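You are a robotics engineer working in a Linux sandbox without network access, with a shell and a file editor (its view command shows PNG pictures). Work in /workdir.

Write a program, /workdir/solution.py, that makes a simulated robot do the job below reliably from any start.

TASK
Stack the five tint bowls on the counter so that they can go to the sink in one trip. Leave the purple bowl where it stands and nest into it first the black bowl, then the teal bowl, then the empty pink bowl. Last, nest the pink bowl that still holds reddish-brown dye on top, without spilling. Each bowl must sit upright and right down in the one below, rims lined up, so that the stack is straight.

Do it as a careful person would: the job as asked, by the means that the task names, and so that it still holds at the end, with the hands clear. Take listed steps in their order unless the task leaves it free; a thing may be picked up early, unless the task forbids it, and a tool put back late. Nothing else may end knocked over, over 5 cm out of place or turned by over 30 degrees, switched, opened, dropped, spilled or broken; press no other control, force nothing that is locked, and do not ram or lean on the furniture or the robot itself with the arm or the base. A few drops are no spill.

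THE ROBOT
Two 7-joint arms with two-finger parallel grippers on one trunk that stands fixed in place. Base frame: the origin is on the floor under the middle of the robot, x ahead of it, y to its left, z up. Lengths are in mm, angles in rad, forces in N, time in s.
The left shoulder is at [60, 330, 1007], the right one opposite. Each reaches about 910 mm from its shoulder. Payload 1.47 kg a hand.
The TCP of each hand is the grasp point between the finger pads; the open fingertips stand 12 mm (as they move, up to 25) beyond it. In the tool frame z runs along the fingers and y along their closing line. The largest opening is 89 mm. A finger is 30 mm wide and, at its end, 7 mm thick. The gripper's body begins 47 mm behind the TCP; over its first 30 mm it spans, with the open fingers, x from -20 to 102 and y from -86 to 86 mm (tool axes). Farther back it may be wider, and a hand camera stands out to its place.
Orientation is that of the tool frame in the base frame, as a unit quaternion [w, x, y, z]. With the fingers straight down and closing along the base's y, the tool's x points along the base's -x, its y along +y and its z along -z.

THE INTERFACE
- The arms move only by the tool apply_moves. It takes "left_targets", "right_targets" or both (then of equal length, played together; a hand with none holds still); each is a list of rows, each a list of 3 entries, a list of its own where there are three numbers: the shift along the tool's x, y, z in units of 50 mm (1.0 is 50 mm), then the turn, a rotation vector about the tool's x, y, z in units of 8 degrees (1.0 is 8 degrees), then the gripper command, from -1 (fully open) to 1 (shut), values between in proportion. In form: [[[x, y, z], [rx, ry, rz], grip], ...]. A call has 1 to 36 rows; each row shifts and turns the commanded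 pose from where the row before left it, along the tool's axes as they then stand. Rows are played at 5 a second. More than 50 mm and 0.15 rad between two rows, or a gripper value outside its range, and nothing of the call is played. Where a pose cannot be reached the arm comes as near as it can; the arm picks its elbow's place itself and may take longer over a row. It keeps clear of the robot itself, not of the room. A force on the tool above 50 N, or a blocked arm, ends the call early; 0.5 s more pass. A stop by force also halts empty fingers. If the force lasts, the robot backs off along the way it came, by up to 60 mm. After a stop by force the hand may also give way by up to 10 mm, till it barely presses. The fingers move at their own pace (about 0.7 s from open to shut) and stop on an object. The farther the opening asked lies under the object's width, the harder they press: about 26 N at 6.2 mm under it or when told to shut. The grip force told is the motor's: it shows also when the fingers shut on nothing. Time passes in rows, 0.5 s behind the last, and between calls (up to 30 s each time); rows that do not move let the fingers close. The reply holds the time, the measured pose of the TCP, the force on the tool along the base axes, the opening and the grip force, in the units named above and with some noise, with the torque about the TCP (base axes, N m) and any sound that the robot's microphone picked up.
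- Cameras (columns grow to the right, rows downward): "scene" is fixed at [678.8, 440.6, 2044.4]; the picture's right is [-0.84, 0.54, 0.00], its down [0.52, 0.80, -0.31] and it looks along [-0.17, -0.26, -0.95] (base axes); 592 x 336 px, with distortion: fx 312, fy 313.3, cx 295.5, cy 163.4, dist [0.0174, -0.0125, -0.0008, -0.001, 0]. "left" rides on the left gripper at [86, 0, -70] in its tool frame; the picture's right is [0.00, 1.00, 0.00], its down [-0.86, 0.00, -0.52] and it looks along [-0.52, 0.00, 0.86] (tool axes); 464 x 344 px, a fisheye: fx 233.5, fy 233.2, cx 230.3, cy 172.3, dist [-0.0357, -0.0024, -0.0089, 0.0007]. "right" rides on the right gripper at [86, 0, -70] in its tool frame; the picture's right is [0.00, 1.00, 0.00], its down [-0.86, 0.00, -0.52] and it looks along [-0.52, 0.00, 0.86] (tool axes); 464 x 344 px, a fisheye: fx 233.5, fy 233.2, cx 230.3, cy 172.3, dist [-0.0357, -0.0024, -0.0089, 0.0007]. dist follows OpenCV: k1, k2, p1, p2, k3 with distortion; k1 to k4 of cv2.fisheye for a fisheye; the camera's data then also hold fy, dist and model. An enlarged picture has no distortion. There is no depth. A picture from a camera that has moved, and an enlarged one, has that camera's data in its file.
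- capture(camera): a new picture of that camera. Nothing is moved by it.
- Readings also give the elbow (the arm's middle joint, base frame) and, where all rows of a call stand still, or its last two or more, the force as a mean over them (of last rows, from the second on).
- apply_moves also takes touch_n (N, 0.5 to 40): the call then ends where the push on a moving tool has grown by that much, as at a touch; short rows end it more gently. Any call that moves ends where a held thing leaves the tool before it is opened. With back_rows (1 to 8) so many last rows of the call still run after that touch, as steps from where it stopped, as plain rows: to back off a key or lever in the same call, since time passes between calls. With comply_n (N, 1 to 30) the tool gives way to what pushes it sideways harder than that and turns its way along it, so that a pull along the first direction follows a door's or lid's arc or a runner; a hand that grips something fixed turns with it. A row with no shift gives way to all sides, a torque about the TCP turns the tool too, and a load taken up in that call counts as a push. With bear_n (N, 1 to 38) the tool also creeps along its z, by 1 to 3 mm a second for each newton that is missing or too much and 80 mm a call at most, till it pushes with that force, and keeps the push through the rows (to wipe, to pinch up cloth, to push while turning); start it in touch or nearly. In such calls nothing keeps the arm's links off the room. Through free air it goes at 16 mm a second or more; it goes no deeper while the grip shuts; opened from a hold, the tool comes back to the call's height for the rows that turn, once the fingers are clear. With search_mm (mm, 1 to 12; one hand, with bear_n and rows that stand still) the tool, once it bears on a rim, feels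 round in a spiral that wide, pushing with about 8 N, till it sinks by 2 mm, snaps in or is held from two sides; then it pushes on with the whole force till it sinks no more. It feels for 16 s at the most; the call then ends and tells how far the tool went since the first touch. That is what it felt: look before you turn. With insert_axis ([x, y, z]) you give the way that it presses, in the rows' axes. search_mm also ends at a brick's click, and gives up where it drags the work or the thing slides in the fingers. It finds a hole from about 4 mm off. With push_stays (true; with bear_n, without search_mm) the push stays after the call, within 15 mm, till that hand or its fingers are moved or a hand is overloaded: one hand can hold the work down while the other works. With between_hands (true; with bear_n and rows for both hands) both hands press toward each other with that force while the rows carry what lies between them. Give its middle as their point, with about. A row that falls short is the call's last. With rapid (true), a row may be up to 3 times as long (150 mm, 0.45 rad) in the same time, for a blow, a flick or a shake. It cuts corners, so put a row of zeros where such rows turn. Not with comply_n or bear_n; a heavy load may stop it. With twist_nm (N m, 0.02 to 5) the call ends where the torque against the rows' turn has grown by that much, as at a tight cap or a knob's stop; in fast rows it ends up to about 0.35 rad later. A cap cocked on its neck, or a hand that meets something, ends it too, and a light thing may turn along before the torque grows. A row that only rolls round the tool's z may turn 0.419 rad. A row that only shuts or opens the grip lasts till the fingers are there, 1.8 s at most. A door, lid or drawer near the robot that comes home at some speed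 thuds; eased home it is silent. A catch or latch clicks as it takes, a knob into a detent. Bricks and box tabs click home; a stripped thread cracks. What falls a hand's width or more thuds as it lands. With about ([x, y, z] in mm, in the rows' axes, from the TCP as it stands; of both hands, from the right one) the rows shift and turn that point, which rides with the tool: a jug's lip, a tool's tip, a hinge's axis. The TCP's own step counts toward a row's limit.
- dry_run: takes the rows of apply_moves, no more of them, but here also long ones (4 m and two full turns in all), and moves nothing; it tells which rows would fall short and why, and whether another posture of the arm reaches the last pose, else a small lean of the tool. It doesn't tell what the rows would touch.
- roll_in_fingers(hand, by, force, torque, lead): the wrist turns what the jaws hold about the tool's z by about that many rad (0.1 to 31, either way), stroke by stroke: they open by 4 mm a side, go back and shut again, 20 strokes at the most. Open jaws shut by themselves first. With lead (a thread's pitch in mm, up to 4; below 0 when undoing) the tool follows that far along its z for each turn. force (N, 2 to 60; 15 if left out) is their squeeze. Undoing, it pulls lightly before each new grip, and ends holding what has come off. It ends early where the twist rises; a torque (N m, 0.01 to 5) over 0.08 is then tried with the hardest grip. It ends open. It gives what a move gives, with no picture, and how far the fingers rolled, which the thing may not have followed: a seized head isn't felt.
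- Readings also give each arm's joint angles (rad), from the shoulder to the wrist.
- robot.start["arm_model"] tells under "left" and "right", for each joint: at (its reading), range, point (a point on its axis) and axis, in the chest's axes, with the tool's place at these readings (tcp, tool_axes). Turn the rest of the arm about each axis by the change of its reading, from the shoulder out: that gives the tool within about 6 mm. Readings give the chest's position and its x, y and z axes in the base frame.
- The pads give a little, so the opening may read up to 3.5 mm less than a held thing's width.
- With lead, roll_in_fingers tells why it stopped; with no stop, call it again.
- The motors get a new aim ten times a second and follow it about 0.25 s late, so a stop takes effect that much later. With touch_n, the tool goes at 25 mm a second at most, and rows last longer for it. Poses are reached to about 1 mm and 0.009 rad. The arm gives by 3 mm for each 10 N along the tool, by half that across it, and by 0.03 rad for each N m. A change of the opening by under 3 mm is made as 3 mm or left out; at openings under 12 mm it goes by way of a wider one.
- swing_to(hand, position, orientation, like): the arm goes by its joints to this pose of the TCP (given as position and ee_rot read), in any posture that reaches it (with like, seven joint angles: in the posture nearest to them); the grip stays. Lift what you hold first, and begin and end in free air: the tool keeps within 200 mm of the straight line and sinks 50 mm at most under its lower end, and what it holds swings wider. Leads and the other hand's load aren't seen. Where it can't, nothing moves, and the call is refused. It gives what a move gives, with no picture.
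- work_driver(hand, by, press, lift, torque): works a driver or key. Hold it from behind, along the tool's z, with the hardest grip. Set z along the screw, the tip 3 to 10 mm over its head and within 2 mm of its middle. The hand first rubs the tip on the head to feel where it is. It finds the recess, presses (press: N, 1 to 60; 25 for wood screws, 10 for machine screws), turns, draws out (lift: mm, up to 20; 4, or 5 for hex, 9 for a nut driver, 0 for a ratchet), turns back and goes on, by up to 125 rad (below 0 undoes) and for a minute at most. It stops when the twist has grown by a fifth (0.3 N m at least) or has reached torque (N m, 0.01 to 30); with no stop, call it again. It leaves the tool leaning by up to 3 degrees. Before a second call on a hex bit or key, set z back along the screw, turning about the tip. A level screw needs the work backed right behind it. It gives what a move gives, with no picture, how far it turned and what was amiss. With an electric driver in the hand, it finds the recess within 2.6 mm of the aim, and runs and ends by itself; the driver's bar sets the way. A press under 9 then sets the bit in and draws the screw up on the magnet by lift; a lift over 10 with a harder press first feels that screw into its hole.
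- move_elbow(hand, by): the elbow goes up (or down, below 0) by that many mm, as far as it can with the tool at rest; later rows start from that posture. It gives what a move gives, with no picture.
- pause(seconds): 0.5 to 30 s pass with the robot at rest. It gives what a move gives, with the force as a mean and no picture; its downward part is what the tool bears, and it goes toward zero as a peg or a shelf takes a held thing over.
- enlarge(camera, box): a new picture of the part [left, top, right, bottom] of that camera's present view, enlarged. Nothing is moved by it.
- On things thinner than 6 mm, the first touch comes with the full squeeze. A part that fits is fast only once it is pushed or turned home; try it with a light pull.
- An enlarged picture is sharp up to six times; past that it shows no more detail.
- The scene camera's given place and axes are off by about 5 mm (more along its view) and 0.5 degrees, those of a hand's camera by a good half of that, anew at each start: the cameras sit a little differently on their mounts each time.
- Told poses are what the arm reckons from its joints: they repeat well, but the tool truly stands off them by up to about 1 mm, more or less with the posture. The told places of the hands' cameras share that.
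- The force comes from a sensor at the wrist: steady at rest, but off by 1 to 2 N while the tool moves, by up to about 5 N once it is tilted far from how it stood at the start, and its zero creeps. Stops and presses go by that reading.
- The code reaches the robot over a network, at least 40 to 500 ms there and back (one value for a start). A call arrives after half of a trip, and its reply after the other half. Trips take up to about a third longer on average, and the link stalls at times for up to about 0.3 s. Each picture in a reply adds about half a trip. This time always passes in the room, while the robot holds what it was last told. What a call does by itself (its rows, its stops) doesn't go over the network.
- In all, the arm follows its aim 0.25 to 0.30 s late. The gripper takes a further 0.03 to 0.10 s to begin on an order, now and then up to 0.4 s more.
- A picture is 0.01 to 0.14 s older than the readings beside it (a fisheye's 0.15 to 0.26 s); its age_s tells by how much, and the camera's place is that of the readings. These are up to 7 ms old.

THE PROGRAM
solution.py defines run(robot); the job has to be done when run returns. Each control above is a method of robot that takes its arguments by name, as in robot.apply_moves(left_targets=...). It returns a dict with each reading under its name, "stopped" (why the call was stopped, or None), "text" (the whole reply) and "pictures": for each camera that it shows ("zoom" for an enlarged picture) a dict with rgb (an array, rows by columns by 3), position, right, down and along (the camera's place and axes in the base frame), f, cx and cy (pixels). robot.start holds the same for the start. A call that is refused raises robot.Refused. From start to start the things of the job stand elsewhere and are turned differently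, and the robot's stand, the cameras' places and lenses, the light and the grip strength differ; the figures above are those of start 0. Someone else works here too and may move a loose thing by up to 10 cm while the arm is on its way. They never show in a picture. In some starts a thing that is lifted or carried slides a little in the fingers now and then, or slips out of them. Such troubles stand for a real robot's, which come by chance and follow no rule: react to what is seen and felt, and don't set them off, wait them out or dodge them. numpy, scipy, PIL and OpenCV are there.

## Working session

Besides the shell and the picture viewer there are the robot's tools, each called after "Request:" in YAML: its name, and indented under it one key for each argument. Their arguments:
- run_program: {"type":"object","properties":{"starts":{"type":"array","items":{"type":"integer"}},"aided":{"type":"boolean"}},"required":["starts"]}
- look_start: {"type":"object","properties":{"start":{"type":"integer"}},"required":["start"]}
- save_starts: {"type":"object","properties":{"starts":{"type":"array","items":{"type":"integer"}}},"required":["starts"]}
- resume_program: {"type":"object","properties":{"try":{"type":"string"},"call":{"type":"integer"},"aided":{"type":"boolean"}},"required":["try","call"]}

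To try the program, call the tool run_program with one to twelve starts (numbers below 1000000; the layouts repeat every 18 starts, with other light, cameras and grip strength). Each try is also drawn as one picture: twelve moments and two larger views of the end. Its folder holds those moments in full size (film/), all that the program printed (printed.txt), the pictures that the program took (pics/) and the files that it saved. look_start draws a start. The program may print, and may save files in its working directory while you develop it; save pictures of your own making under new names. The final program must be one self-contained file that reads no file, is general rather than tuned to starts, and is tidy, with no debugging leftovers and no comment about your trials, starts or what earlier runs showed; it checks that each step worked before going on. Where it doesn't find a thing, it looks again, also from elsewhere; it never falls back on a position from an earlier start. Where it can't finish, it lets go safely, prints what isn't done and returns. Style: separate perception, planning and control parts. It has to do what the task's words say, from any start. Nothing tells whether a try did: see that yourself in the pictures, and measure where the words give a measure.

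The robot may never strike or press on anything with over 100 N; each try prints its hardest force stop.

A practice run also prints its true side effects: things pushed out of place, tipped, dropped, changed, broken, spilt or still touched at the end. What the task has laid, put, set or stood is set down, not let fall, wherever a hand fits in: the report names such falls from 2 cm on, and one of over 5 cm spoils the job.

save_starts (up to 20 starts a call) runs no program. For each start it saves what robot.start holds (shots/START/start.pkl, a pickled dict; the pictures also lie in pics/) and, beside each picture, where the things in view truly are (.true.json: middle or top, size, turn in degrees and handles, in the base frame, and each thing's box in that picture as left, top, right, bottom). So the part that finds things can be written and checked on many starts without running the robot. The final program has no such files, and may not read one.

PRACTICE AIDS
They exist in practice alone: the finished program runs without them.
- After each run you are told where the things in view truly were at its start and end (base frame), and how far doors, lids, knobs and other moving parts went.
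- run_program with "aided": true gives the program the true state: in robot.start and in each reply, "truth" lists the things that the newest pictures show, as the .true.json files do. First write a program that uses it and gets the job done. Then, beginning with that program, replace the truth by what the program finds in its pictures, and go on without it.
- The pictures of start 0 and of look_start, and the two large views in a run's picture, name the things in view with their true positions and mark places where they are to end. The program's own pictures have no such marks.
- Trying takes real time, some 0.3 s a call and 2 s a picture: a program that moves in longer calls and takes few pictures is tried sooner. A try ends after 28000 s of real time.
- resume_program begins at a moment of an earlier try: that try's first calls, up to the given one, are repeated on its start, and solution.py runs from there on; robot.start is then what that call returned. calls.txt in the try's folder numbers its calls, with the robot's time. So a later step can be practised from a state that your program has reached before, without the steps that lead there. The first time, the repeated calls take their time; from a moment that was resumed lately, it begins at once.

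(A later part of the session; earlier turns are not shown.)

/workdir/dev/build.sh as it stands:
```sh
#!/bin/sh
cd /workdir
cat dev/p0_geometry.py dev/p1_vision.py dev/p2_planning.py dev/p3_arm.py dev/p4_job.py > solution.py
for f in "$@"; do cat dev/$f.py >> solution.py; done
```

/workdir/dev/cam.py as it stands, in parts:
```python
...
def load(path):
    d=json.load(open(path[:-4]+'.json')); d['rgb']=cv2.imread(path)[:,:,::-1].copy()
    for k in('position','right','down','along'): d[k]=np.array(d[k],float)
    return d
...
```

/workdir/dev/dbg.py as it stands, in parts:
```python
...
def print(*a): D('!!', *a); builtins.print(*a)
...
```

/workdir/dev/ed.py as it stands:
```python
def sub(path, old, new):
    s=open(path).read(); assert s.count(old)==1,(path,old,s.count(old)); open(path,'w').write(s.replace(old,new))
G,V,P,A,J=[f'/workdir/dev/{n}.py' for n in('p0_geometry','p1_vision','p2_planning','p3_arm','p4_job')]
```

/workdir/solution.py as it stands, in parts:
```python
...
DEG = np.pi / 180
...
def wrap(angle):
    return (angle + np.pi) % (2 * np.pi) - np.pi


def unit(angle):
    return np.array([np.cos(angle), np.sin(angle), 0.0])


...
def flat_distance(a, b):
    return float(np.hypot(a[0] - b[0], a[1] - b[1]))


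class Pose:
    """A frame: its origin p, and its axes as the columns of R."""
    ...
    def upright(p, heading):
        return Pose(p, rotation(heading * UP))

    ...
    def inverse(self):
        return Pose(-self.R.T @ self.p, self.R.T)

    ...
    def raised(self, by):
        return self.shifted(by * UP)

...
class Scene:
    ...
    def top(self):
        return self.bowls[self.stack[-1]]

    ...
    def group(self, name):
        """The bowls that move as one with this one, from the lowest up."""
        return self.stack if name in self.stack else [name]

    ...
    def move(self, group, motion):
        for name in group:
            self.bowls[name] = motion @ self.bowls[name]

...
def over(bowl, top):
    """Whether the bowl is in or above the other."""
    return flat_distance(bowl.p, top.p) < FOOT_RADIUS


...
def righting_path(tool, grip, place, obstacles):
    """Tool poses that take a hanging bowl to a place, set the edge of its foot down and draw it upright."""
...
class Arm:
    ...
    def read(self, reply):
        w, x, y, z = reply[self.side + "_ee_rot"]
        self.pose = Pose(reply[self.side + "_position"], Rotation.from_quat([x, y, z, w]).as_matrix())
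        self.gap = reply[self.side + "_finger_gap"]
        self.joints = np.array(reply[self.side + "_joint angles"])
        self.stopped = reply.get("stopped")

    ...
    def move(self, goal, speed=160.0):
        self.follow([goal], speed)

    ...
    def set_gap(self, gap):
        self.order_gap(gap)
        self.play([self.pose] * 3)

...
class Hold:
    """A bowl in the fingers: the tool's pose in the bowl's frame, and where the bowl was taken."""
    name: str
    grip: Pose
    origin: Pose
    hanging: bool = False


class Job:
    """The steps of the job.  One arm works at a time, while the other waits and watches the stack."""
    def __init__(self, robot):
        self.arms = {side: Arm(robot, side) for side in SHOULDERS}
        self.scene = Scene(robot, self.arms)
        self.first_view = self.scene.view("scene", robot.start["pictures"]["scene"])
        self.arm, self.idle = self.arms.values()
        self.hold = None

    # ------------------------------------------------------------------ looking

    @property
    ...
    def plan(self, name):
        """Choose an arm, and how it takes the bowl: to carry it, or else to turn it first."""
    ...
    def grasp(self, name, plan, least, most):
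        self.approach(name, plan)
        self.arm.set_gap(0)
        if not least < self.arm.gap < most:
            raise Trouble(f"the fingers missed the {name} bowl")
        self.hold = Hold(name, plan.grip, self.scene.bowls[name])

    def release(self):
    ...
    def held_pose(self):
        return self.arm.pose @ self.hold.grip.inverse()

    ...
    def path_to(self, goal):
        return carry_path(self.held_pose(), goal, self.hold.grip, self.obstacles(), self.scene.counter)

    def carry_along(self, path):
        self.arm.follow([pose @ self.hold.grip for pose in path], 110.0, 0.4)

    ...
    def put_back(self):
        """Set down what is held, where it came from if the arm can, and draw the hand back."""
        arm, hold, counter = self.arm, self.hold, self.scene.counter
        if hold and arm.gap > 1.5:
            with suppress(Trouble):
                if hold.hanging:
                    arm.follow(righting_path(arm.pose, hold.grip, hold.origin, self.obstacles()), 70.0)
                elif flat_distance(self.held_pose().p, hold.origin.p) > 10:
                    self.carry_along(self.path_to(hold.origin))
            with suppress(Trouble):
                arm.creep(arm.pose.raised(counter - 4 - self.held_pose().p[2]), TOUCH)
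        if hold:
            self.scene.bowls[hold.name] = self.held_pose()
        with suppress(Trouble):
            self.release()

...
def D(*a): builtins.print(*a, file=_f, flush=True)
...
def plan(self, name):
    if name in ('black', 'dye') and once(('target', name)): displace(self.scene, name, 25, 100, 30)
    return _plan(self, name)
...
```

```bash
cd /workdir/dev && python3 - <<'E'
from ed import *
sub(J,'''    """A bowl in the fingers: the tool's pose in the bowl's frame, and where the bowl was taken."""
    name: str
    grip: Pose
    origin: Pose
''','''    """A bowl in the fingers, with the tool's pose in the bowl's frame."""
    name: str
    grip: Pose
''')
sub(J,'''        self.hold = None

    # ----''','''        self.hold = None
        self.free_spot = None

    # ----''')
sub(J,'''        self.hold = Hold(name, plan.grip, self.scene.bowls[name])
''','''        self.hold = Hold(name, plan.grip)
        if not over(self.scene.bowls[name], self.scene.top):
            self.free_spot = self.scene.bowls[name]
''')
sub(J,'''        """Set down what is held, where it came from if the arm can, and draw the hand back."""
        arm, hold, counter = self.arm, self.hold, self.scene.counter
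''','''        """Set down what is held, where it stood on the counter if the arm can, and draw the hand back."""
        arm, hold, spot = self.arm, self.hold, self.free_spot
''')
sub(J,"righting_path(arm.pose, hold.grip, hold.origin, self","righting_path(arm.pose, hold.grip, spot, self")
sub(J,'''hold.origin.p) > 10:
                    self.carry_along(self.path_to(hold.origin))''','''spot.p) > 10:
                    self.carry_along(self.path_to(spot))''')
sub(J,"arm.pose.raised(counter - 4 -","arm.pose.raised(self.scene.counter - 4 -")
E
cd /workdir; cat > dev/fault.py <<'E'

# ---------------- fault injection (development only) ----------------
_done = set(); _rng = np.random.default_rng()
def once(k):
    if k in _done: return False
    _done.add(k); return True
def displace(scene, name, lo, hi, turn):
    b = scene.bowls[name]
    for _ in range(200):
        new = Pose.upright(b.p + unit(_rng.uniform(0, 7)) * _rng.uniform(lo, hi), b.heading + _rng.uniform(-turn, turn) * DEG)
        if all(flat_distance(new.p, o.p) > 150 for n, o in scene.bowls.items() if n not in scene.group(name) and o.p[2] < scene.counter + 5) and new.p[0] < 780: break
    D('FAULT', name, new.p - b.p, round(wrap(new.heading - b.heading) / DEG)); scene.move(scene.group(name), new @ b.inverse())
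_ch = Job.check_hold
def check_hold(self):
    n = self.hold.name; b = self.held_pose(); d = flat_distance(b.p, self.scene.top.p)
    if n == 'black' and d < 30 and once('drop in'): D('FAULT drop', d); self.arm.set_gap(45); self.arm.set_gap(0)
    if n == 'teal' and 50 < d < 115 and once('drop edge'): D('FAULT drop', d); self.arm.set_gap(45); self.arm.set_gap(0)
    if n == 'pink' and d < 70 and once('stack high'): displace(self.scene, 'purple', 30, 60, 10)
    return _ch(self)
Job.check_hold = check_hold
E
sh dev/build.sh dbg fault && python3 -c "import ast;ast.parse(open('solution.py').read())"
```

```text
(no output)
```

Request:
run_program:
  starts: [33,23,28,32,22]
  aided: true

```text
start 33: the program ran to its end; ended at 438 s after 263 calls; force stops 0; side effects: none; picture: runs/017_start33/film.png
truly, at the start (base frame, mm): black tint bowl middle [601.0, 266.0, 936.0], turned 19.0 degrees; purple tint bowl top [611.0, 31.0, 909.0], turned -7.0 degrees; teal tint bowl middle [596.0, -140.0, 936.0], turned 0.0 degrees; black bowl top [584.0, 260.0, 909.0], turned 19.0 degrees; pink tint bowl middle [594.0, 510.0, 936.0], turned 66.0 degrees; teal bowl top [577.0, -140.0, 909.0], turned 0.0 degrees; pink tint bowl middle [597.0, -369.0, 936.0], turned -90.0 degrees; pink tint bowl top [586.0, 493.0, 909.0], turned 66.0 degrees; purple tint bowl middle [629.0, 29.0, 936.0], turned -7.0 degrees
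truly, at the end (base frame, mm): black tint bowl middle [598.0, 44.0, 949.0], turned 138.0 degrees; teal tint bowl middle [603.0, 15.0, 964.0], turned -115.0 degrees; black bowl top [612.0, 32.0, 923.0], turned 138.0 degrees; pink tint bowl middle [607.0, 50.0, 977.0], turned 101.0 degrees; teal bowl top [611.0, 32.0, 937.0], turned -115.0 degrees; pink tint bowl middle [603.0, 15.0, 992.0], turned -115.0 degrees; pink tint bowl top [612.0, 31.0, 951.0], turned 101.0 degrees; second purple clip jaw middle [747.0, 370.0, 917.0], turned to -0.0 degrees (shut 0.0, open 28.0); purple sectioning clip middle [746.0, 368.0, 910.0], turned -110.0 degrees; black tint brush middle [766.0, -325.0, 908.0], turned -86.0 degrees; first purple clip jaw middle [777.0, 229.0, 917.0], turned to -0.0 degrees (shut 0.0, open 28.0); purple sectioning clip middle [777.0, 228.0, 910.0], turned -80.0 degrees; tint drawer middle [688.0, 262.0, 770.0], slid to 0.0 (shut 0.0, open 352.0); measuring beaker middle [830.0, 560.0, 955.0], turned -90.0 degrees; foil drawer middle [688.0, -163.0, 770.0], slid to 0.0 (shut 0.0, open 352.0); purple tint bowl middle [630.0, 30.0, 936.0], turned -6.0 degrees
truly, parts that move: foil drawer slides from 0 (shut) to 352 (open) mm: 0 at the start, 0 to 0 on the way, 0 at the end; second purple clip jaw turns from 0 (shut) to 28 (open) degrees: -0 at the start, -0 to -0 on the way, -0 at the end; first purple clip jaw turns from 0 (shut) to 28 (open) degrees: -0 at the start, -0 to -0 on the way, -0 at the end; tint drawer slides from 0 (shut) to 352 (open) mm: 0 at the start, 0 to 0 on the way, 0 at the end; color scale tare button slides from 0 (shut) to 2 (open) mm: -0 at the start, -0 to -0 on the way, -0 at the end; top roller drawer slides from 0 (shut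) to 352 (open) mm: 0 at the start, 0 to 0 on the way, 0 at the end; color mixer start button slides from 0 (shut) to 3 (open) mm: -0 at the start, -0 to -0 on the way, -0 at the end; top perm drawer slides from 0 (shut) to 352 (open) mm: 0 at the start, 0 to 0 on the way, 0 at the end
Trying again: the black bowl slipped out of the fingers.
Trying again: the teal bowl slipped out of the fingers.
Trying again: the stack isn't where it stood.
The five bowls are stacked.

start 23: the program ran to its end; ended at 549 s after 300 calls; force stops 0; side effects: teal bowl tipped; picture: runs/017_start23/film.png
truly, at the start (base frame, mm): black tint bowl middle [636.0, 254.0, 936.0], turned 36.0 degrees; purple tint bowl top [740.0, 19.0, 909.0], turned 0.0 degrees; teal tint bowl middle [699.0, -174.0, 936.0], turned 165.0 degrees; black bowl top [621.0, 243.0, 909.0], turned 36.0 degrees; pink tint bowl middle [711.0, 520.0, 936.0], turned 77.0 degrees; teal bowl top [717.0, -179.0, 909.0], turned 165.0 degrees; pink tint bowl middle [703.0, -413.0, 936.0], turned -25.0 degrees; pink tint bowl top [707.0, 502.0, 909.0], turned 77.0 degrees
truly, at the end (base frame, mm): black tint bowl middle [733.0, 37.0, 950.0], turned 106.0 degrees; purple tint bowl top [738.0, 19.0, 909.0], turned -2.0 degrees; teal tint bowl middle [688.0, -101.0, 946.0], turned -148.0 degrees; black bowl top [738.0, 19.0, 923.0], turned 106.0 degrees; pink tint bowl middle [711.0, 520.0, 936.0], turned 77.0 degrees; teal bowl top [705.0, -75.0, 938.0], turned -148.0 degrees; pink tint bowl middle [703.0, -413.0, 936.0], turned -25.0 degrees; pink tint bowl top [707.0, 502.0, 909.0], turned 77.0 degrees; second purple clip jaw middle [850.0, 338.0, 917.0], turned to -0.0 degrees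 (shut 0.0, open 28.0); purple sectioning clip middle [849.0, 336.0, 910.0], turned -110.0 degrees; tint drawer middle [738.0, 262.0, 770.0], slid to 0.0 (shut 0.0, open 352.0); black tint brush middle [869.0, -356.0, 908.0], turned -86.0 degrees; foil drawer middle [738.0, -163.0, 770.0], slid to 0.0 (shut 0.0, open 352.0); measuring beaker middle [880.0, 560.0, 955.0], turned -90.0 degrees
truly, parts that move: foil drawer slides from 0 (shut) to 352 (open) mm: 0 at the start, 0 to 0 on the way, 0 at the end; second purple clip jaw turns from 0 (shut) to 28 (open) degrees: -0 at the start, -0 to -0 on the way, -0 at the end; first purple clip jaw turns from 0 (shut) to 28 (open) degrees: -0 at the start, -0 to -0 on the way, -0 at the end; tint drawer slides from 0 (shut) to 352 (open) mm: 0 at the start, 0 to 0 on the way, 0 at the end; color scale tare button slides from 0 (shut) to 2 (open) mm: -0 at the start, -0 to -0 on the way, -0 at the end; color mixer start button slides from 0 (shut) to 3 (open) mm: -0 at the start, -0 to -0 on the way, -0 at the end
Trying again: the black bowl slipped out of the fingers.
Trying again: the teal bowl slipped out of the fingers.
Trying again: the teal bowl isn't as it was seen before.
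Trying again: the teal bowl can't be found standing upright.
Trying again: the teal bowl can't be found standing upright.
Trying again: the teal bowl can't be found standing upright.
Trying again: the teal bowl can't be found standing upright.
Trying again: the teal bowl can't be found standing upright.
Trying again: the teal bowl can't be found standing upright.
Trying again: the teal bowl can't be found standing upright.
Trying again: the teal bowl can't be found standing upright.
Trying again: the teal bowl can't be found standing upright.
Trying again: the teal bowl can't be found standing upright.
Not done: the teal bowl couldn't be nested. Still to nest: teal, pink, dye.

start 28: the program ran to its end; ended at 417 s after 239 calls; force stops 0; side effects: none; picture: runs/017_start28/film.png
truly, at the start (base frame, mm): black tint bowl middle [630.0, 296.0, 936.0], turned 77.0 degrees; purple tint bowl top [689.0, 50.0, 909.0], turned 0.0 degrees; teal tint bowl middle [639.0, -133.0, 936.0], turned -111.0 degrees; black bowl top [626.0, 278.0, 909.0], turned 77.0 degrees; pink tint bowl middle [684.0, 531.0, 936.0], turned 0.0 degrees; teal bowl top [646.0, -116.0, 909.0], turned -111.0 degrees; pink tint bowl middle [603.0, -395.0, 936.0], turned 95.0 degrees; pink tint bowl top [665.0, 531.0, 909.0], turned 0.0 degrees; purple tint bowl middle [708.0, 50.0, 936.0], turned 0.0 degrees
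truly, at the end (base frame, mm): black tint bowl middle [681.0, 68.0, 950.0], turned 108.0 degrees; teal tint bowl middle [681.0, 33.0, 964.0], turned -107.0 degrees; black bowl top [687.0, 50.0, 923.0], turned 108.0 degrees; pink tint bowl middle [671.0, 61.0, 978.0], turned 145.0 degrees; teal bowl top [687.0, 50.0, 937.0], turned -107.0 degrees; pink tint bowl middle [671.0, 39.0, 992.0], turned -144.0 degrees; pink tint bowl top [687.0, 51.0, 951.0], turned 145.0 degrees; second purple clip jaw middle [799.0, 369.0, 917.0], turned to -0.0 degrees (shut 0.0, open 28.0); purple sectioning clip middle [798.0, 367.0, 910.0], turned -110.0 degrees; black tint brush middle [818.0, -325.0, 908.0], turned -86.0 degrees; first purple clip jaw middle [829.0, 229.0, 917.0], turned to -0.0 degrees (shut 0.0, open 28.0); purple sectioning clip middle [829.0, 227.0, 910.0], turned -80.0 degrees; tint drawer middle [738.0, 262.0, 770.0], slid to 0.0 (shut 0.0, open 352.0); foil drawer middle [738.0, -163.0, 770.0], slid to 0.0 (shut 0.0, open 352.0); measuring beaker middle [880.0, 560.0, 955.0], turned -90.0 degrees; purple tint bowl middle [706.0, 50.0, 936.0], turned 0.0 degrees
truly, parts that move: foil drawer slides from 0 (shut) to 352 (open) mm: 0 at the start, 0 to 0 on the way, 0 at the end; second purple clip jaw turns from 0 (shut) to 28 (open) degrees: -0 at the start, -0 to -0 on the way, -0 at the end; first purple clip jaw turns from 0 (shut) to 28 (open) degrees: -0 at the start, -0 to -0 on the way, -0 at the end; tint drawer slides from 0 (shut) to 352 (open) mm: 0 at the start, 0 to 0 on the way, 0 at the end; color mixer start button slides from 0 (shut) to 3 (open) mm: -0 at the start, -0 to -0 on the way, -0 at the end; color scale tare button slides from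 0 (shut) to 2 (open) mm: -0 at the start, -0 to -0 on the way, -0 at the end; top roller drawer slides from 0 (shut) to 352 (open) mm: 0 at the start, 0 to 0 on the way, 0 at the end
Trying again: the black bowl slipped out of the fingers.
Trying again: the teal bowl slipped out of the fingers.
Trying again: the stack isn't where it stood.
The five bowls are stacked.

start 32: the program ran to its end; ended at 399 s after 234 calls; force stops 0; side effects: none; picture: runs/017_start32/film.png
truly, at the start (base frame, mm): black tint bowl middle [664.0, 246.0, 936.0], turned -11.0 degrees; purple tint bowl top [743.0, 51.0, 909.0], turned -162.0 degrees; teal tint bowl middle [709.0, -140.0, 936.0], turned -167.0 degrees; black bowl top [646.0, 249.0, 909.0], turned -11.0 degrees; pink tint bowl middle [617.0, 491.0, 936.0], turned -81.0 degrees; teal bowl top [727.0, -136.0, 909.0], turned -167.0 degrees; pink tint bowl middle [698.0, -327.0, 936.0], turned -162.0 degrees; pink tint bowl top [614.0, 509.0, 909.0], turned -81.0 degrees
truly, at the end (base frame, mm): black tint bowl middle [732.0, 64.0, 950.0], turned 127.0 degrees; teal tint bowl middle [731.0, 34.0, 963.0], turned -128.0 degrees; black bowl top [743.0, 50.0, 923.0], turned 127.0 degrees; pink tint bowl middle [732.0, 63.0, 978.0], turned 124.0 degrees; teal bowl top [743.0, 50.0, 937.0], turned -128.0 degrees; pink tint bowl middle [731.0, 33.0, 992.0], turned -128.0 degrees; pink tint bowl top [743.0, 49.0, 951.0], turned 124.0 degrees; second purple clip jaw middle [850.0, 383.0, 917.0], turned to -0.0 degrees (shut 0.0, open 28.0); purple sectioning clip middle [849.0, 381.0, 910.0], turned -110.0 degrees; tint drawer middle [738.0, 312.0, 770.0], slid to 0.0 (shut 0.0, open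 352.0); black tint brush middle [869.0, -312.0, 908.0], turned -86.0 degrees; foil drawer middle [738.0, -113.0, 770.0], slid to 0.0 (shut 0.0, open 352.0)
truly, parts that move: foil drawer slides from 0 (shut) to 352 (open) mm: 0 at the start, 0 to 0 on the way, 0 at the end; second purple clip jaw turns from 0 (shut) to 28 (open) degrees: -0 at the start, -0 to -0 on the way, -0 at the end; first purple clip jaw turns from 0 (shut) to 28 (open) degrees: -0 at the start, -0 to -0 on the way, -0 at the end; tint drawer slides from 0 (shut) to 352 (open) mm: 0 at the start, 0 to 0 on the way, 0 at the end; color mixer start button slides from 0 (shut) to 3 (open) mm: -0 at the start, -0 to -0 on the way, -0 at the end; color scale tare button slides from 0 (shut) to 2 (open) mm: -0 at the start, -0 to -0 on the way, -0 at the end; color mixer whisk turns from 0 (shut) to 360 (open) degrees: -0 at the start, -0 to -0 on the way, -0 at the end; top roller drawer slides from 0 (shut) to 352 (open) mm: 0 at the start, 0 to 0 on the way, 0 at the end
Trying again: the black bowl slipped out of the fingers.
Trying again: the teal bowl slipped out of the fingers.
Trying again: the stack isn't where it stood.
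The five bowls are stacked.

start 22: the program ran to its end; ended at 559 s after 302 calls; force stops 0; side effects: teal bowl tipped; picture: runs/017_start22/film.png
truly, at the start (base frame, mm): black tint bowl middle [683.0, 219.0, 936.0], turned -2.0 degrees; purple tint bowl top [771.0, 50.0, 909.0], turned 0.0 degrees; teal tint bowl middle [729.0, -140.0, 936.0], turned 0.0 degrees; black bowl top [664.0, 220.0, 909.0], turned -2.0 degrees; pink tint bowl middle [636.0, 452.0, 936.0], turned -46.0 degrees; teal bowl top [711.0, -140.0, 909.0], turned 0.0 degrees; pink tint bowl middle [738.0, -306.0, 936.0], turned 166.0 degrees; pink tint bowl top [623.0, 465.0, 909.0], turned -46.0 degrees
truly, at the end (base frame, mm): black tint bowl middle [756.0, 63.0, 950.0], turned 146.0 degrees; purple tint bowl top [772.0, 52.0, 909.0], turned 2.0 degrees; teal tint bowl middle [724.0, -68.0, 949.0], turned -157.0 degrees; black bowl top [773.0, 53.0, 923.0], turned 146.0 degrees; pink tint bowl middle [636.0, 452.0, 936.0], turned -46.0 degrees; teal bowl top [741.0, -42.0, 939.0], turned -157.0 degrees; pink tint bowl middle [738.0, -306.0, 936.0], turned 166.0 degrees; pink tint bowl top [623.0, 465.0, 909.0], turned -46.0 degrees; second purple clip jaw middle [881.0, 369.0, 917.0], turned to -0.0 degrees (shut 0.0, open 28.0); purple sectioning clip middle [880.0, 367.0, 910.0], turned -110.0 degrees; foil drawer middle [738.0, -163.0, 770.0], slid to 0.0 (shut 0.0, open 352.0); tint drawer middle [738.0, 262.0, 770.0], slid to 0.0 (shut 0.0, open 352.0); measuring beaker middle [880.0, 560.0, 955.0], turned -90.0 degrees; black tint brush middle [900.0, -325.0, 908.0], turned -86.0 degrees
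truly, parts that move: foil drawer slides from 0 (shut) to 352 (open) mm: 0 at the start, 0 to 0 on the way, 0 at the end; first purple clip jaw turns from 0 (shut) to 28 (open) degrees: -0 at the start, -0 to -0 on the way, -0 at the end; tint drawer slides from 0 (shut) to 352 (open) mm: 0 at the start, 0 to 0 on the way, 0 at the end; second purple clip jaw turns from 0 (shut) to 28 (open) degrees: -0 at the start, -0 to -0 on the way, -0 at the end; color mixer start button slides from 0 (shut) to 3 (open) mm: -0 at the start, -0 to -0 on the way, -0 at the end; color scale tare button slides from 0 (shut) to 2 (open) mm: -0 at the start, -0 to -0 on the way, -0 at the end
Trying again: the black bowl slipped out of the fingers.
Trying again: the teal bowl slipped out of the fingers.
Trying again: the teal bowl can't be found standing upright.
Trying again: the teal bowl can't be found standing upright.
Trying again: the teal bowl can't be found standing upright.
Trying again: the teal bowl can't be found standing upright.
Trying again: the teal bowl can't be found standing upright.
Trying again: the teal bowl can't be found standing upright.
Trying again: the teal bowl can't be found standing upright.
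Trying again: the teal bowl can't be found standing upright.
Trying again: the teal bowl can't be found standing upright.
Trying again: the teal bowl can't be found standing upright.
Not done: the teal bowl couldn't be nested. Still to nest: teal, pink, dye.
```

```bash
cd /workdir && for s in 23 22; do grep -v "      q " runs/017_start$s/dbg.txt | grep -A14 "FAULT drop" | tail -15 | cut -c1-150; done; python3 - <<'E'
import pickle
for s in (23,22):
    L=pickle.load(open(f'runs/017_start{s}/log.pkl','rb'))
    print([t for t in L[-1]['truth'] if t['name']=='teal tint bowl'],[(i,l['cam']) for i,l in enumerate(L)][-16:])
E
```

```text
FAULT drop 80.01473120242454
!! Trying again: the teal bowl slipped out of the fingers.
      pic 36 scene t=188.4
      stack seen scene purple err [-0.3 -1.4 -0.9] 2.8 tilt 0.0/?
      pic 37 right t=190.7
      stack seen right purple err [-0.3 -1.4 -0.9] 2.8 tilt 0.0/?
   in stack False teal err [ 25.3  29.7 -10.9] 6.2 tilt 0.0/46 [ -8.7 -79.1 -13.5] [ 0.   0.  57.3]
      pic 38 right t=194.8
      stack seen right purple err [-0.3 -1.4 -0.9] 2.8 tilt 0.0/?
   in stack False teal err [ 25.3  29.7 -10.9] 6.2 tilt 0.0/46 [ -8.7 -79.1 -13.5] [ 0.   0.  57.3]
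      MOVED? teal right [-19.5 -32.1   0. ] 1 teal err [  5.8  -2.4 -10.9] 7.2 tilt 0.0/46
== teal right Pick 0 45
      SWING right [-0.   0.2  0.   1.3 -0.   1.7  0. ] 198.7
      pic 39 right t=203.5
!! Trying again: the teal bowl isn't as it was seen before.
FAULT drop 79.16940234960535
!! Trying again: the teal bowl slipped out of the fingers.
      pic 39 scene t=214.0
      stack seen scene purple err [-0.7 -0.6 -1.2] -1.9 tilt 0.0/?
      pic 40 right t=216.4
      stack seen right purple err [-0.7 -0.6 -1.2] -1.9 tilt 0.0/?
   in stack False teal err [  5.3  37.  -14.2] 18.8 tilt 0.0/48 [-25.  -75.2 -13.5] [ 0.   0.  57.3]
      pic 41 right t=220.6
      stack seen right purple err [-0.7 -0.6 -1.2] -1.9 tilt 0.0/?
   in stack False teal err [  5.3  37.  -14.2] 18.8 tilt 0.0/48 [-25.  -75.2 -13.5] [ 0.   0.  57.3]
      pic 42 scene t=225.8
      stack seen scene purple err [-0.7 -0.6 -1.2] -1.9 tilt 0.0/?
      pic 43 left t=229.2
      stack seen left purple err [-0.7 -0.6 -1.2] -1.9 tilt 0.0/?
      pic 44 left t=232.3
[{'name': 'teal tint bowl', 'centre': [688.0, -101.0, 946.0], 'size': [173.0, 129.0, 61.0], 'yaw': -148.0, 'tilt': 46, 'foot_top_z': [847.0, 1044.0]}] [(114, 'right'), (115, 'scene'), (116, 'left'), (117, 'left'), (118, 'scene'), (119, 'right'), (120, 'right'), (121, 'scene'), (122, 'right'), (123, 'right'), (124, 'scene'), (125, 'left'), (126, 'left'), (127, 'scene'), (128, 'right'), (129, 'right')]
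[{'name': 'teal tint bowl', 'centre': [724.0, -68.0, 949.0], 'size': [173.0, 129.0, 61.0], 'yaw': -157.0, 'tilt': 48, 'foot_top_z': [852.0, 1045.0]}] [(113, 'right'), (114, 'scene'), (115, 'left'), (116, 'left'), (117, 'scene'), (118, 'right'), (119, 'right'), (120, 'scene'), (121, 'right'), (122, 'right'), (123, 'scene'), (124, 'left'), (125, 'left'), (126, 'scene'), (127, 'right'), (128, 'right')]
```

View /workdir/runs/017_start22/film.png

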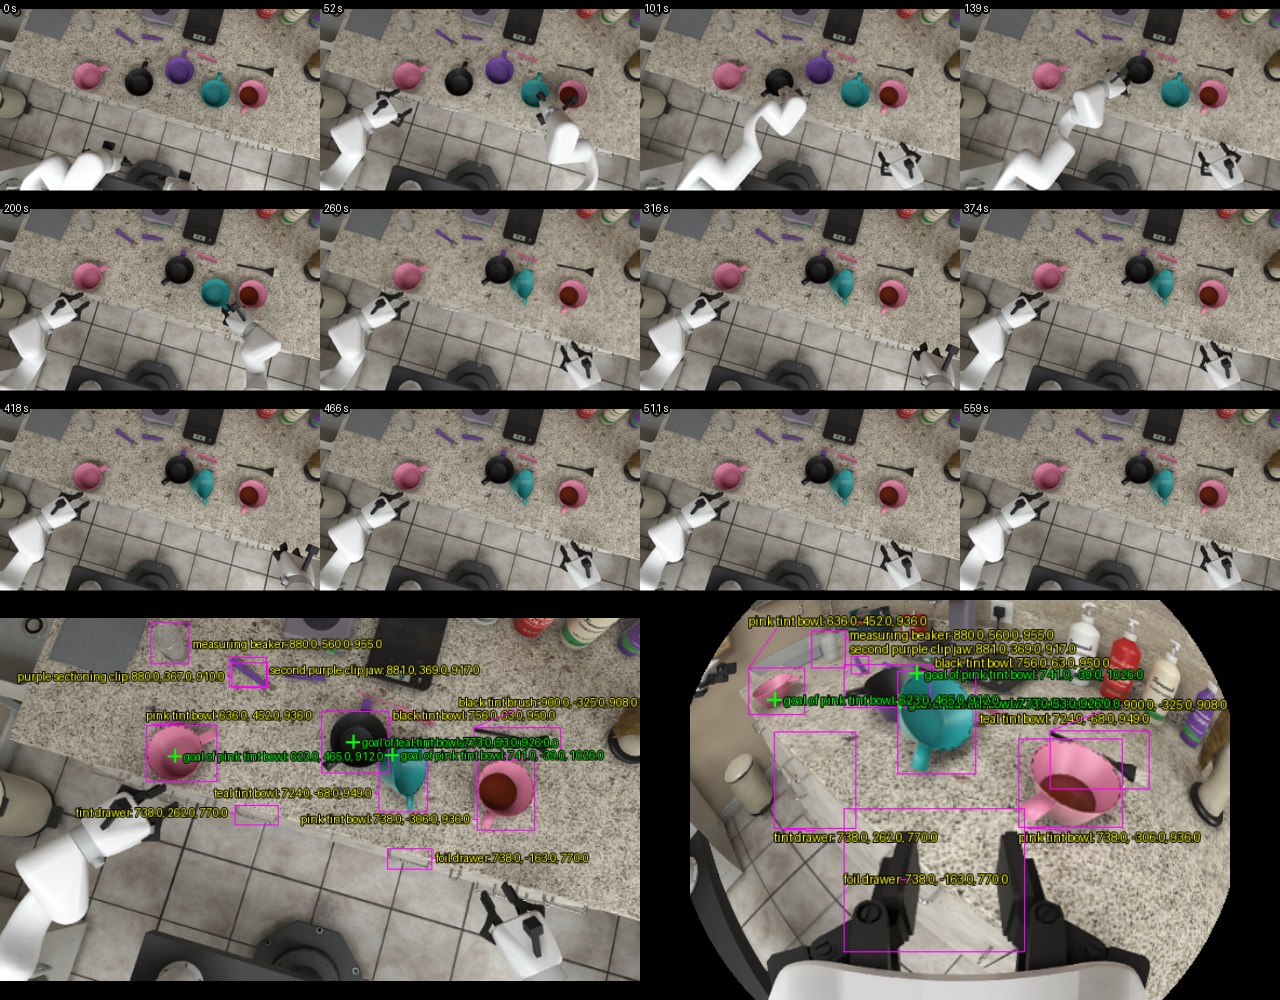

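```bash
cd /workdir && sh dev/build.sh dbg && cat > dev/sum.sh <<'E'
for d in runs/$1_start*; do echo "== $d slides: $(grep SLID $d/dbg.txt | sed 's/.*SLID \([a-z]*\).*tilt [0-9.]*\/\([0-9]*\) .*/\1\2/' | tr '\n' ' ')"; grep -E "Trying|Not done|SHORT|Trace|left the" $d/dbg.txt | cut -c1-150; grep "MOVED" $d/dbg.txt | sed 's/[][]/ /g' | awk '$4*$4+$5*$5>40' | cut -c1-120; grep "in stack True" $d/dbg.txt | sed 's/.*tilt \([0-9.\/]*\).*/\1/' | tr '\n' ' '; grep STACK $d/dbg.txt | tail -1 | tr -d "[](),'"; done
E
```

```text
(no output)
```

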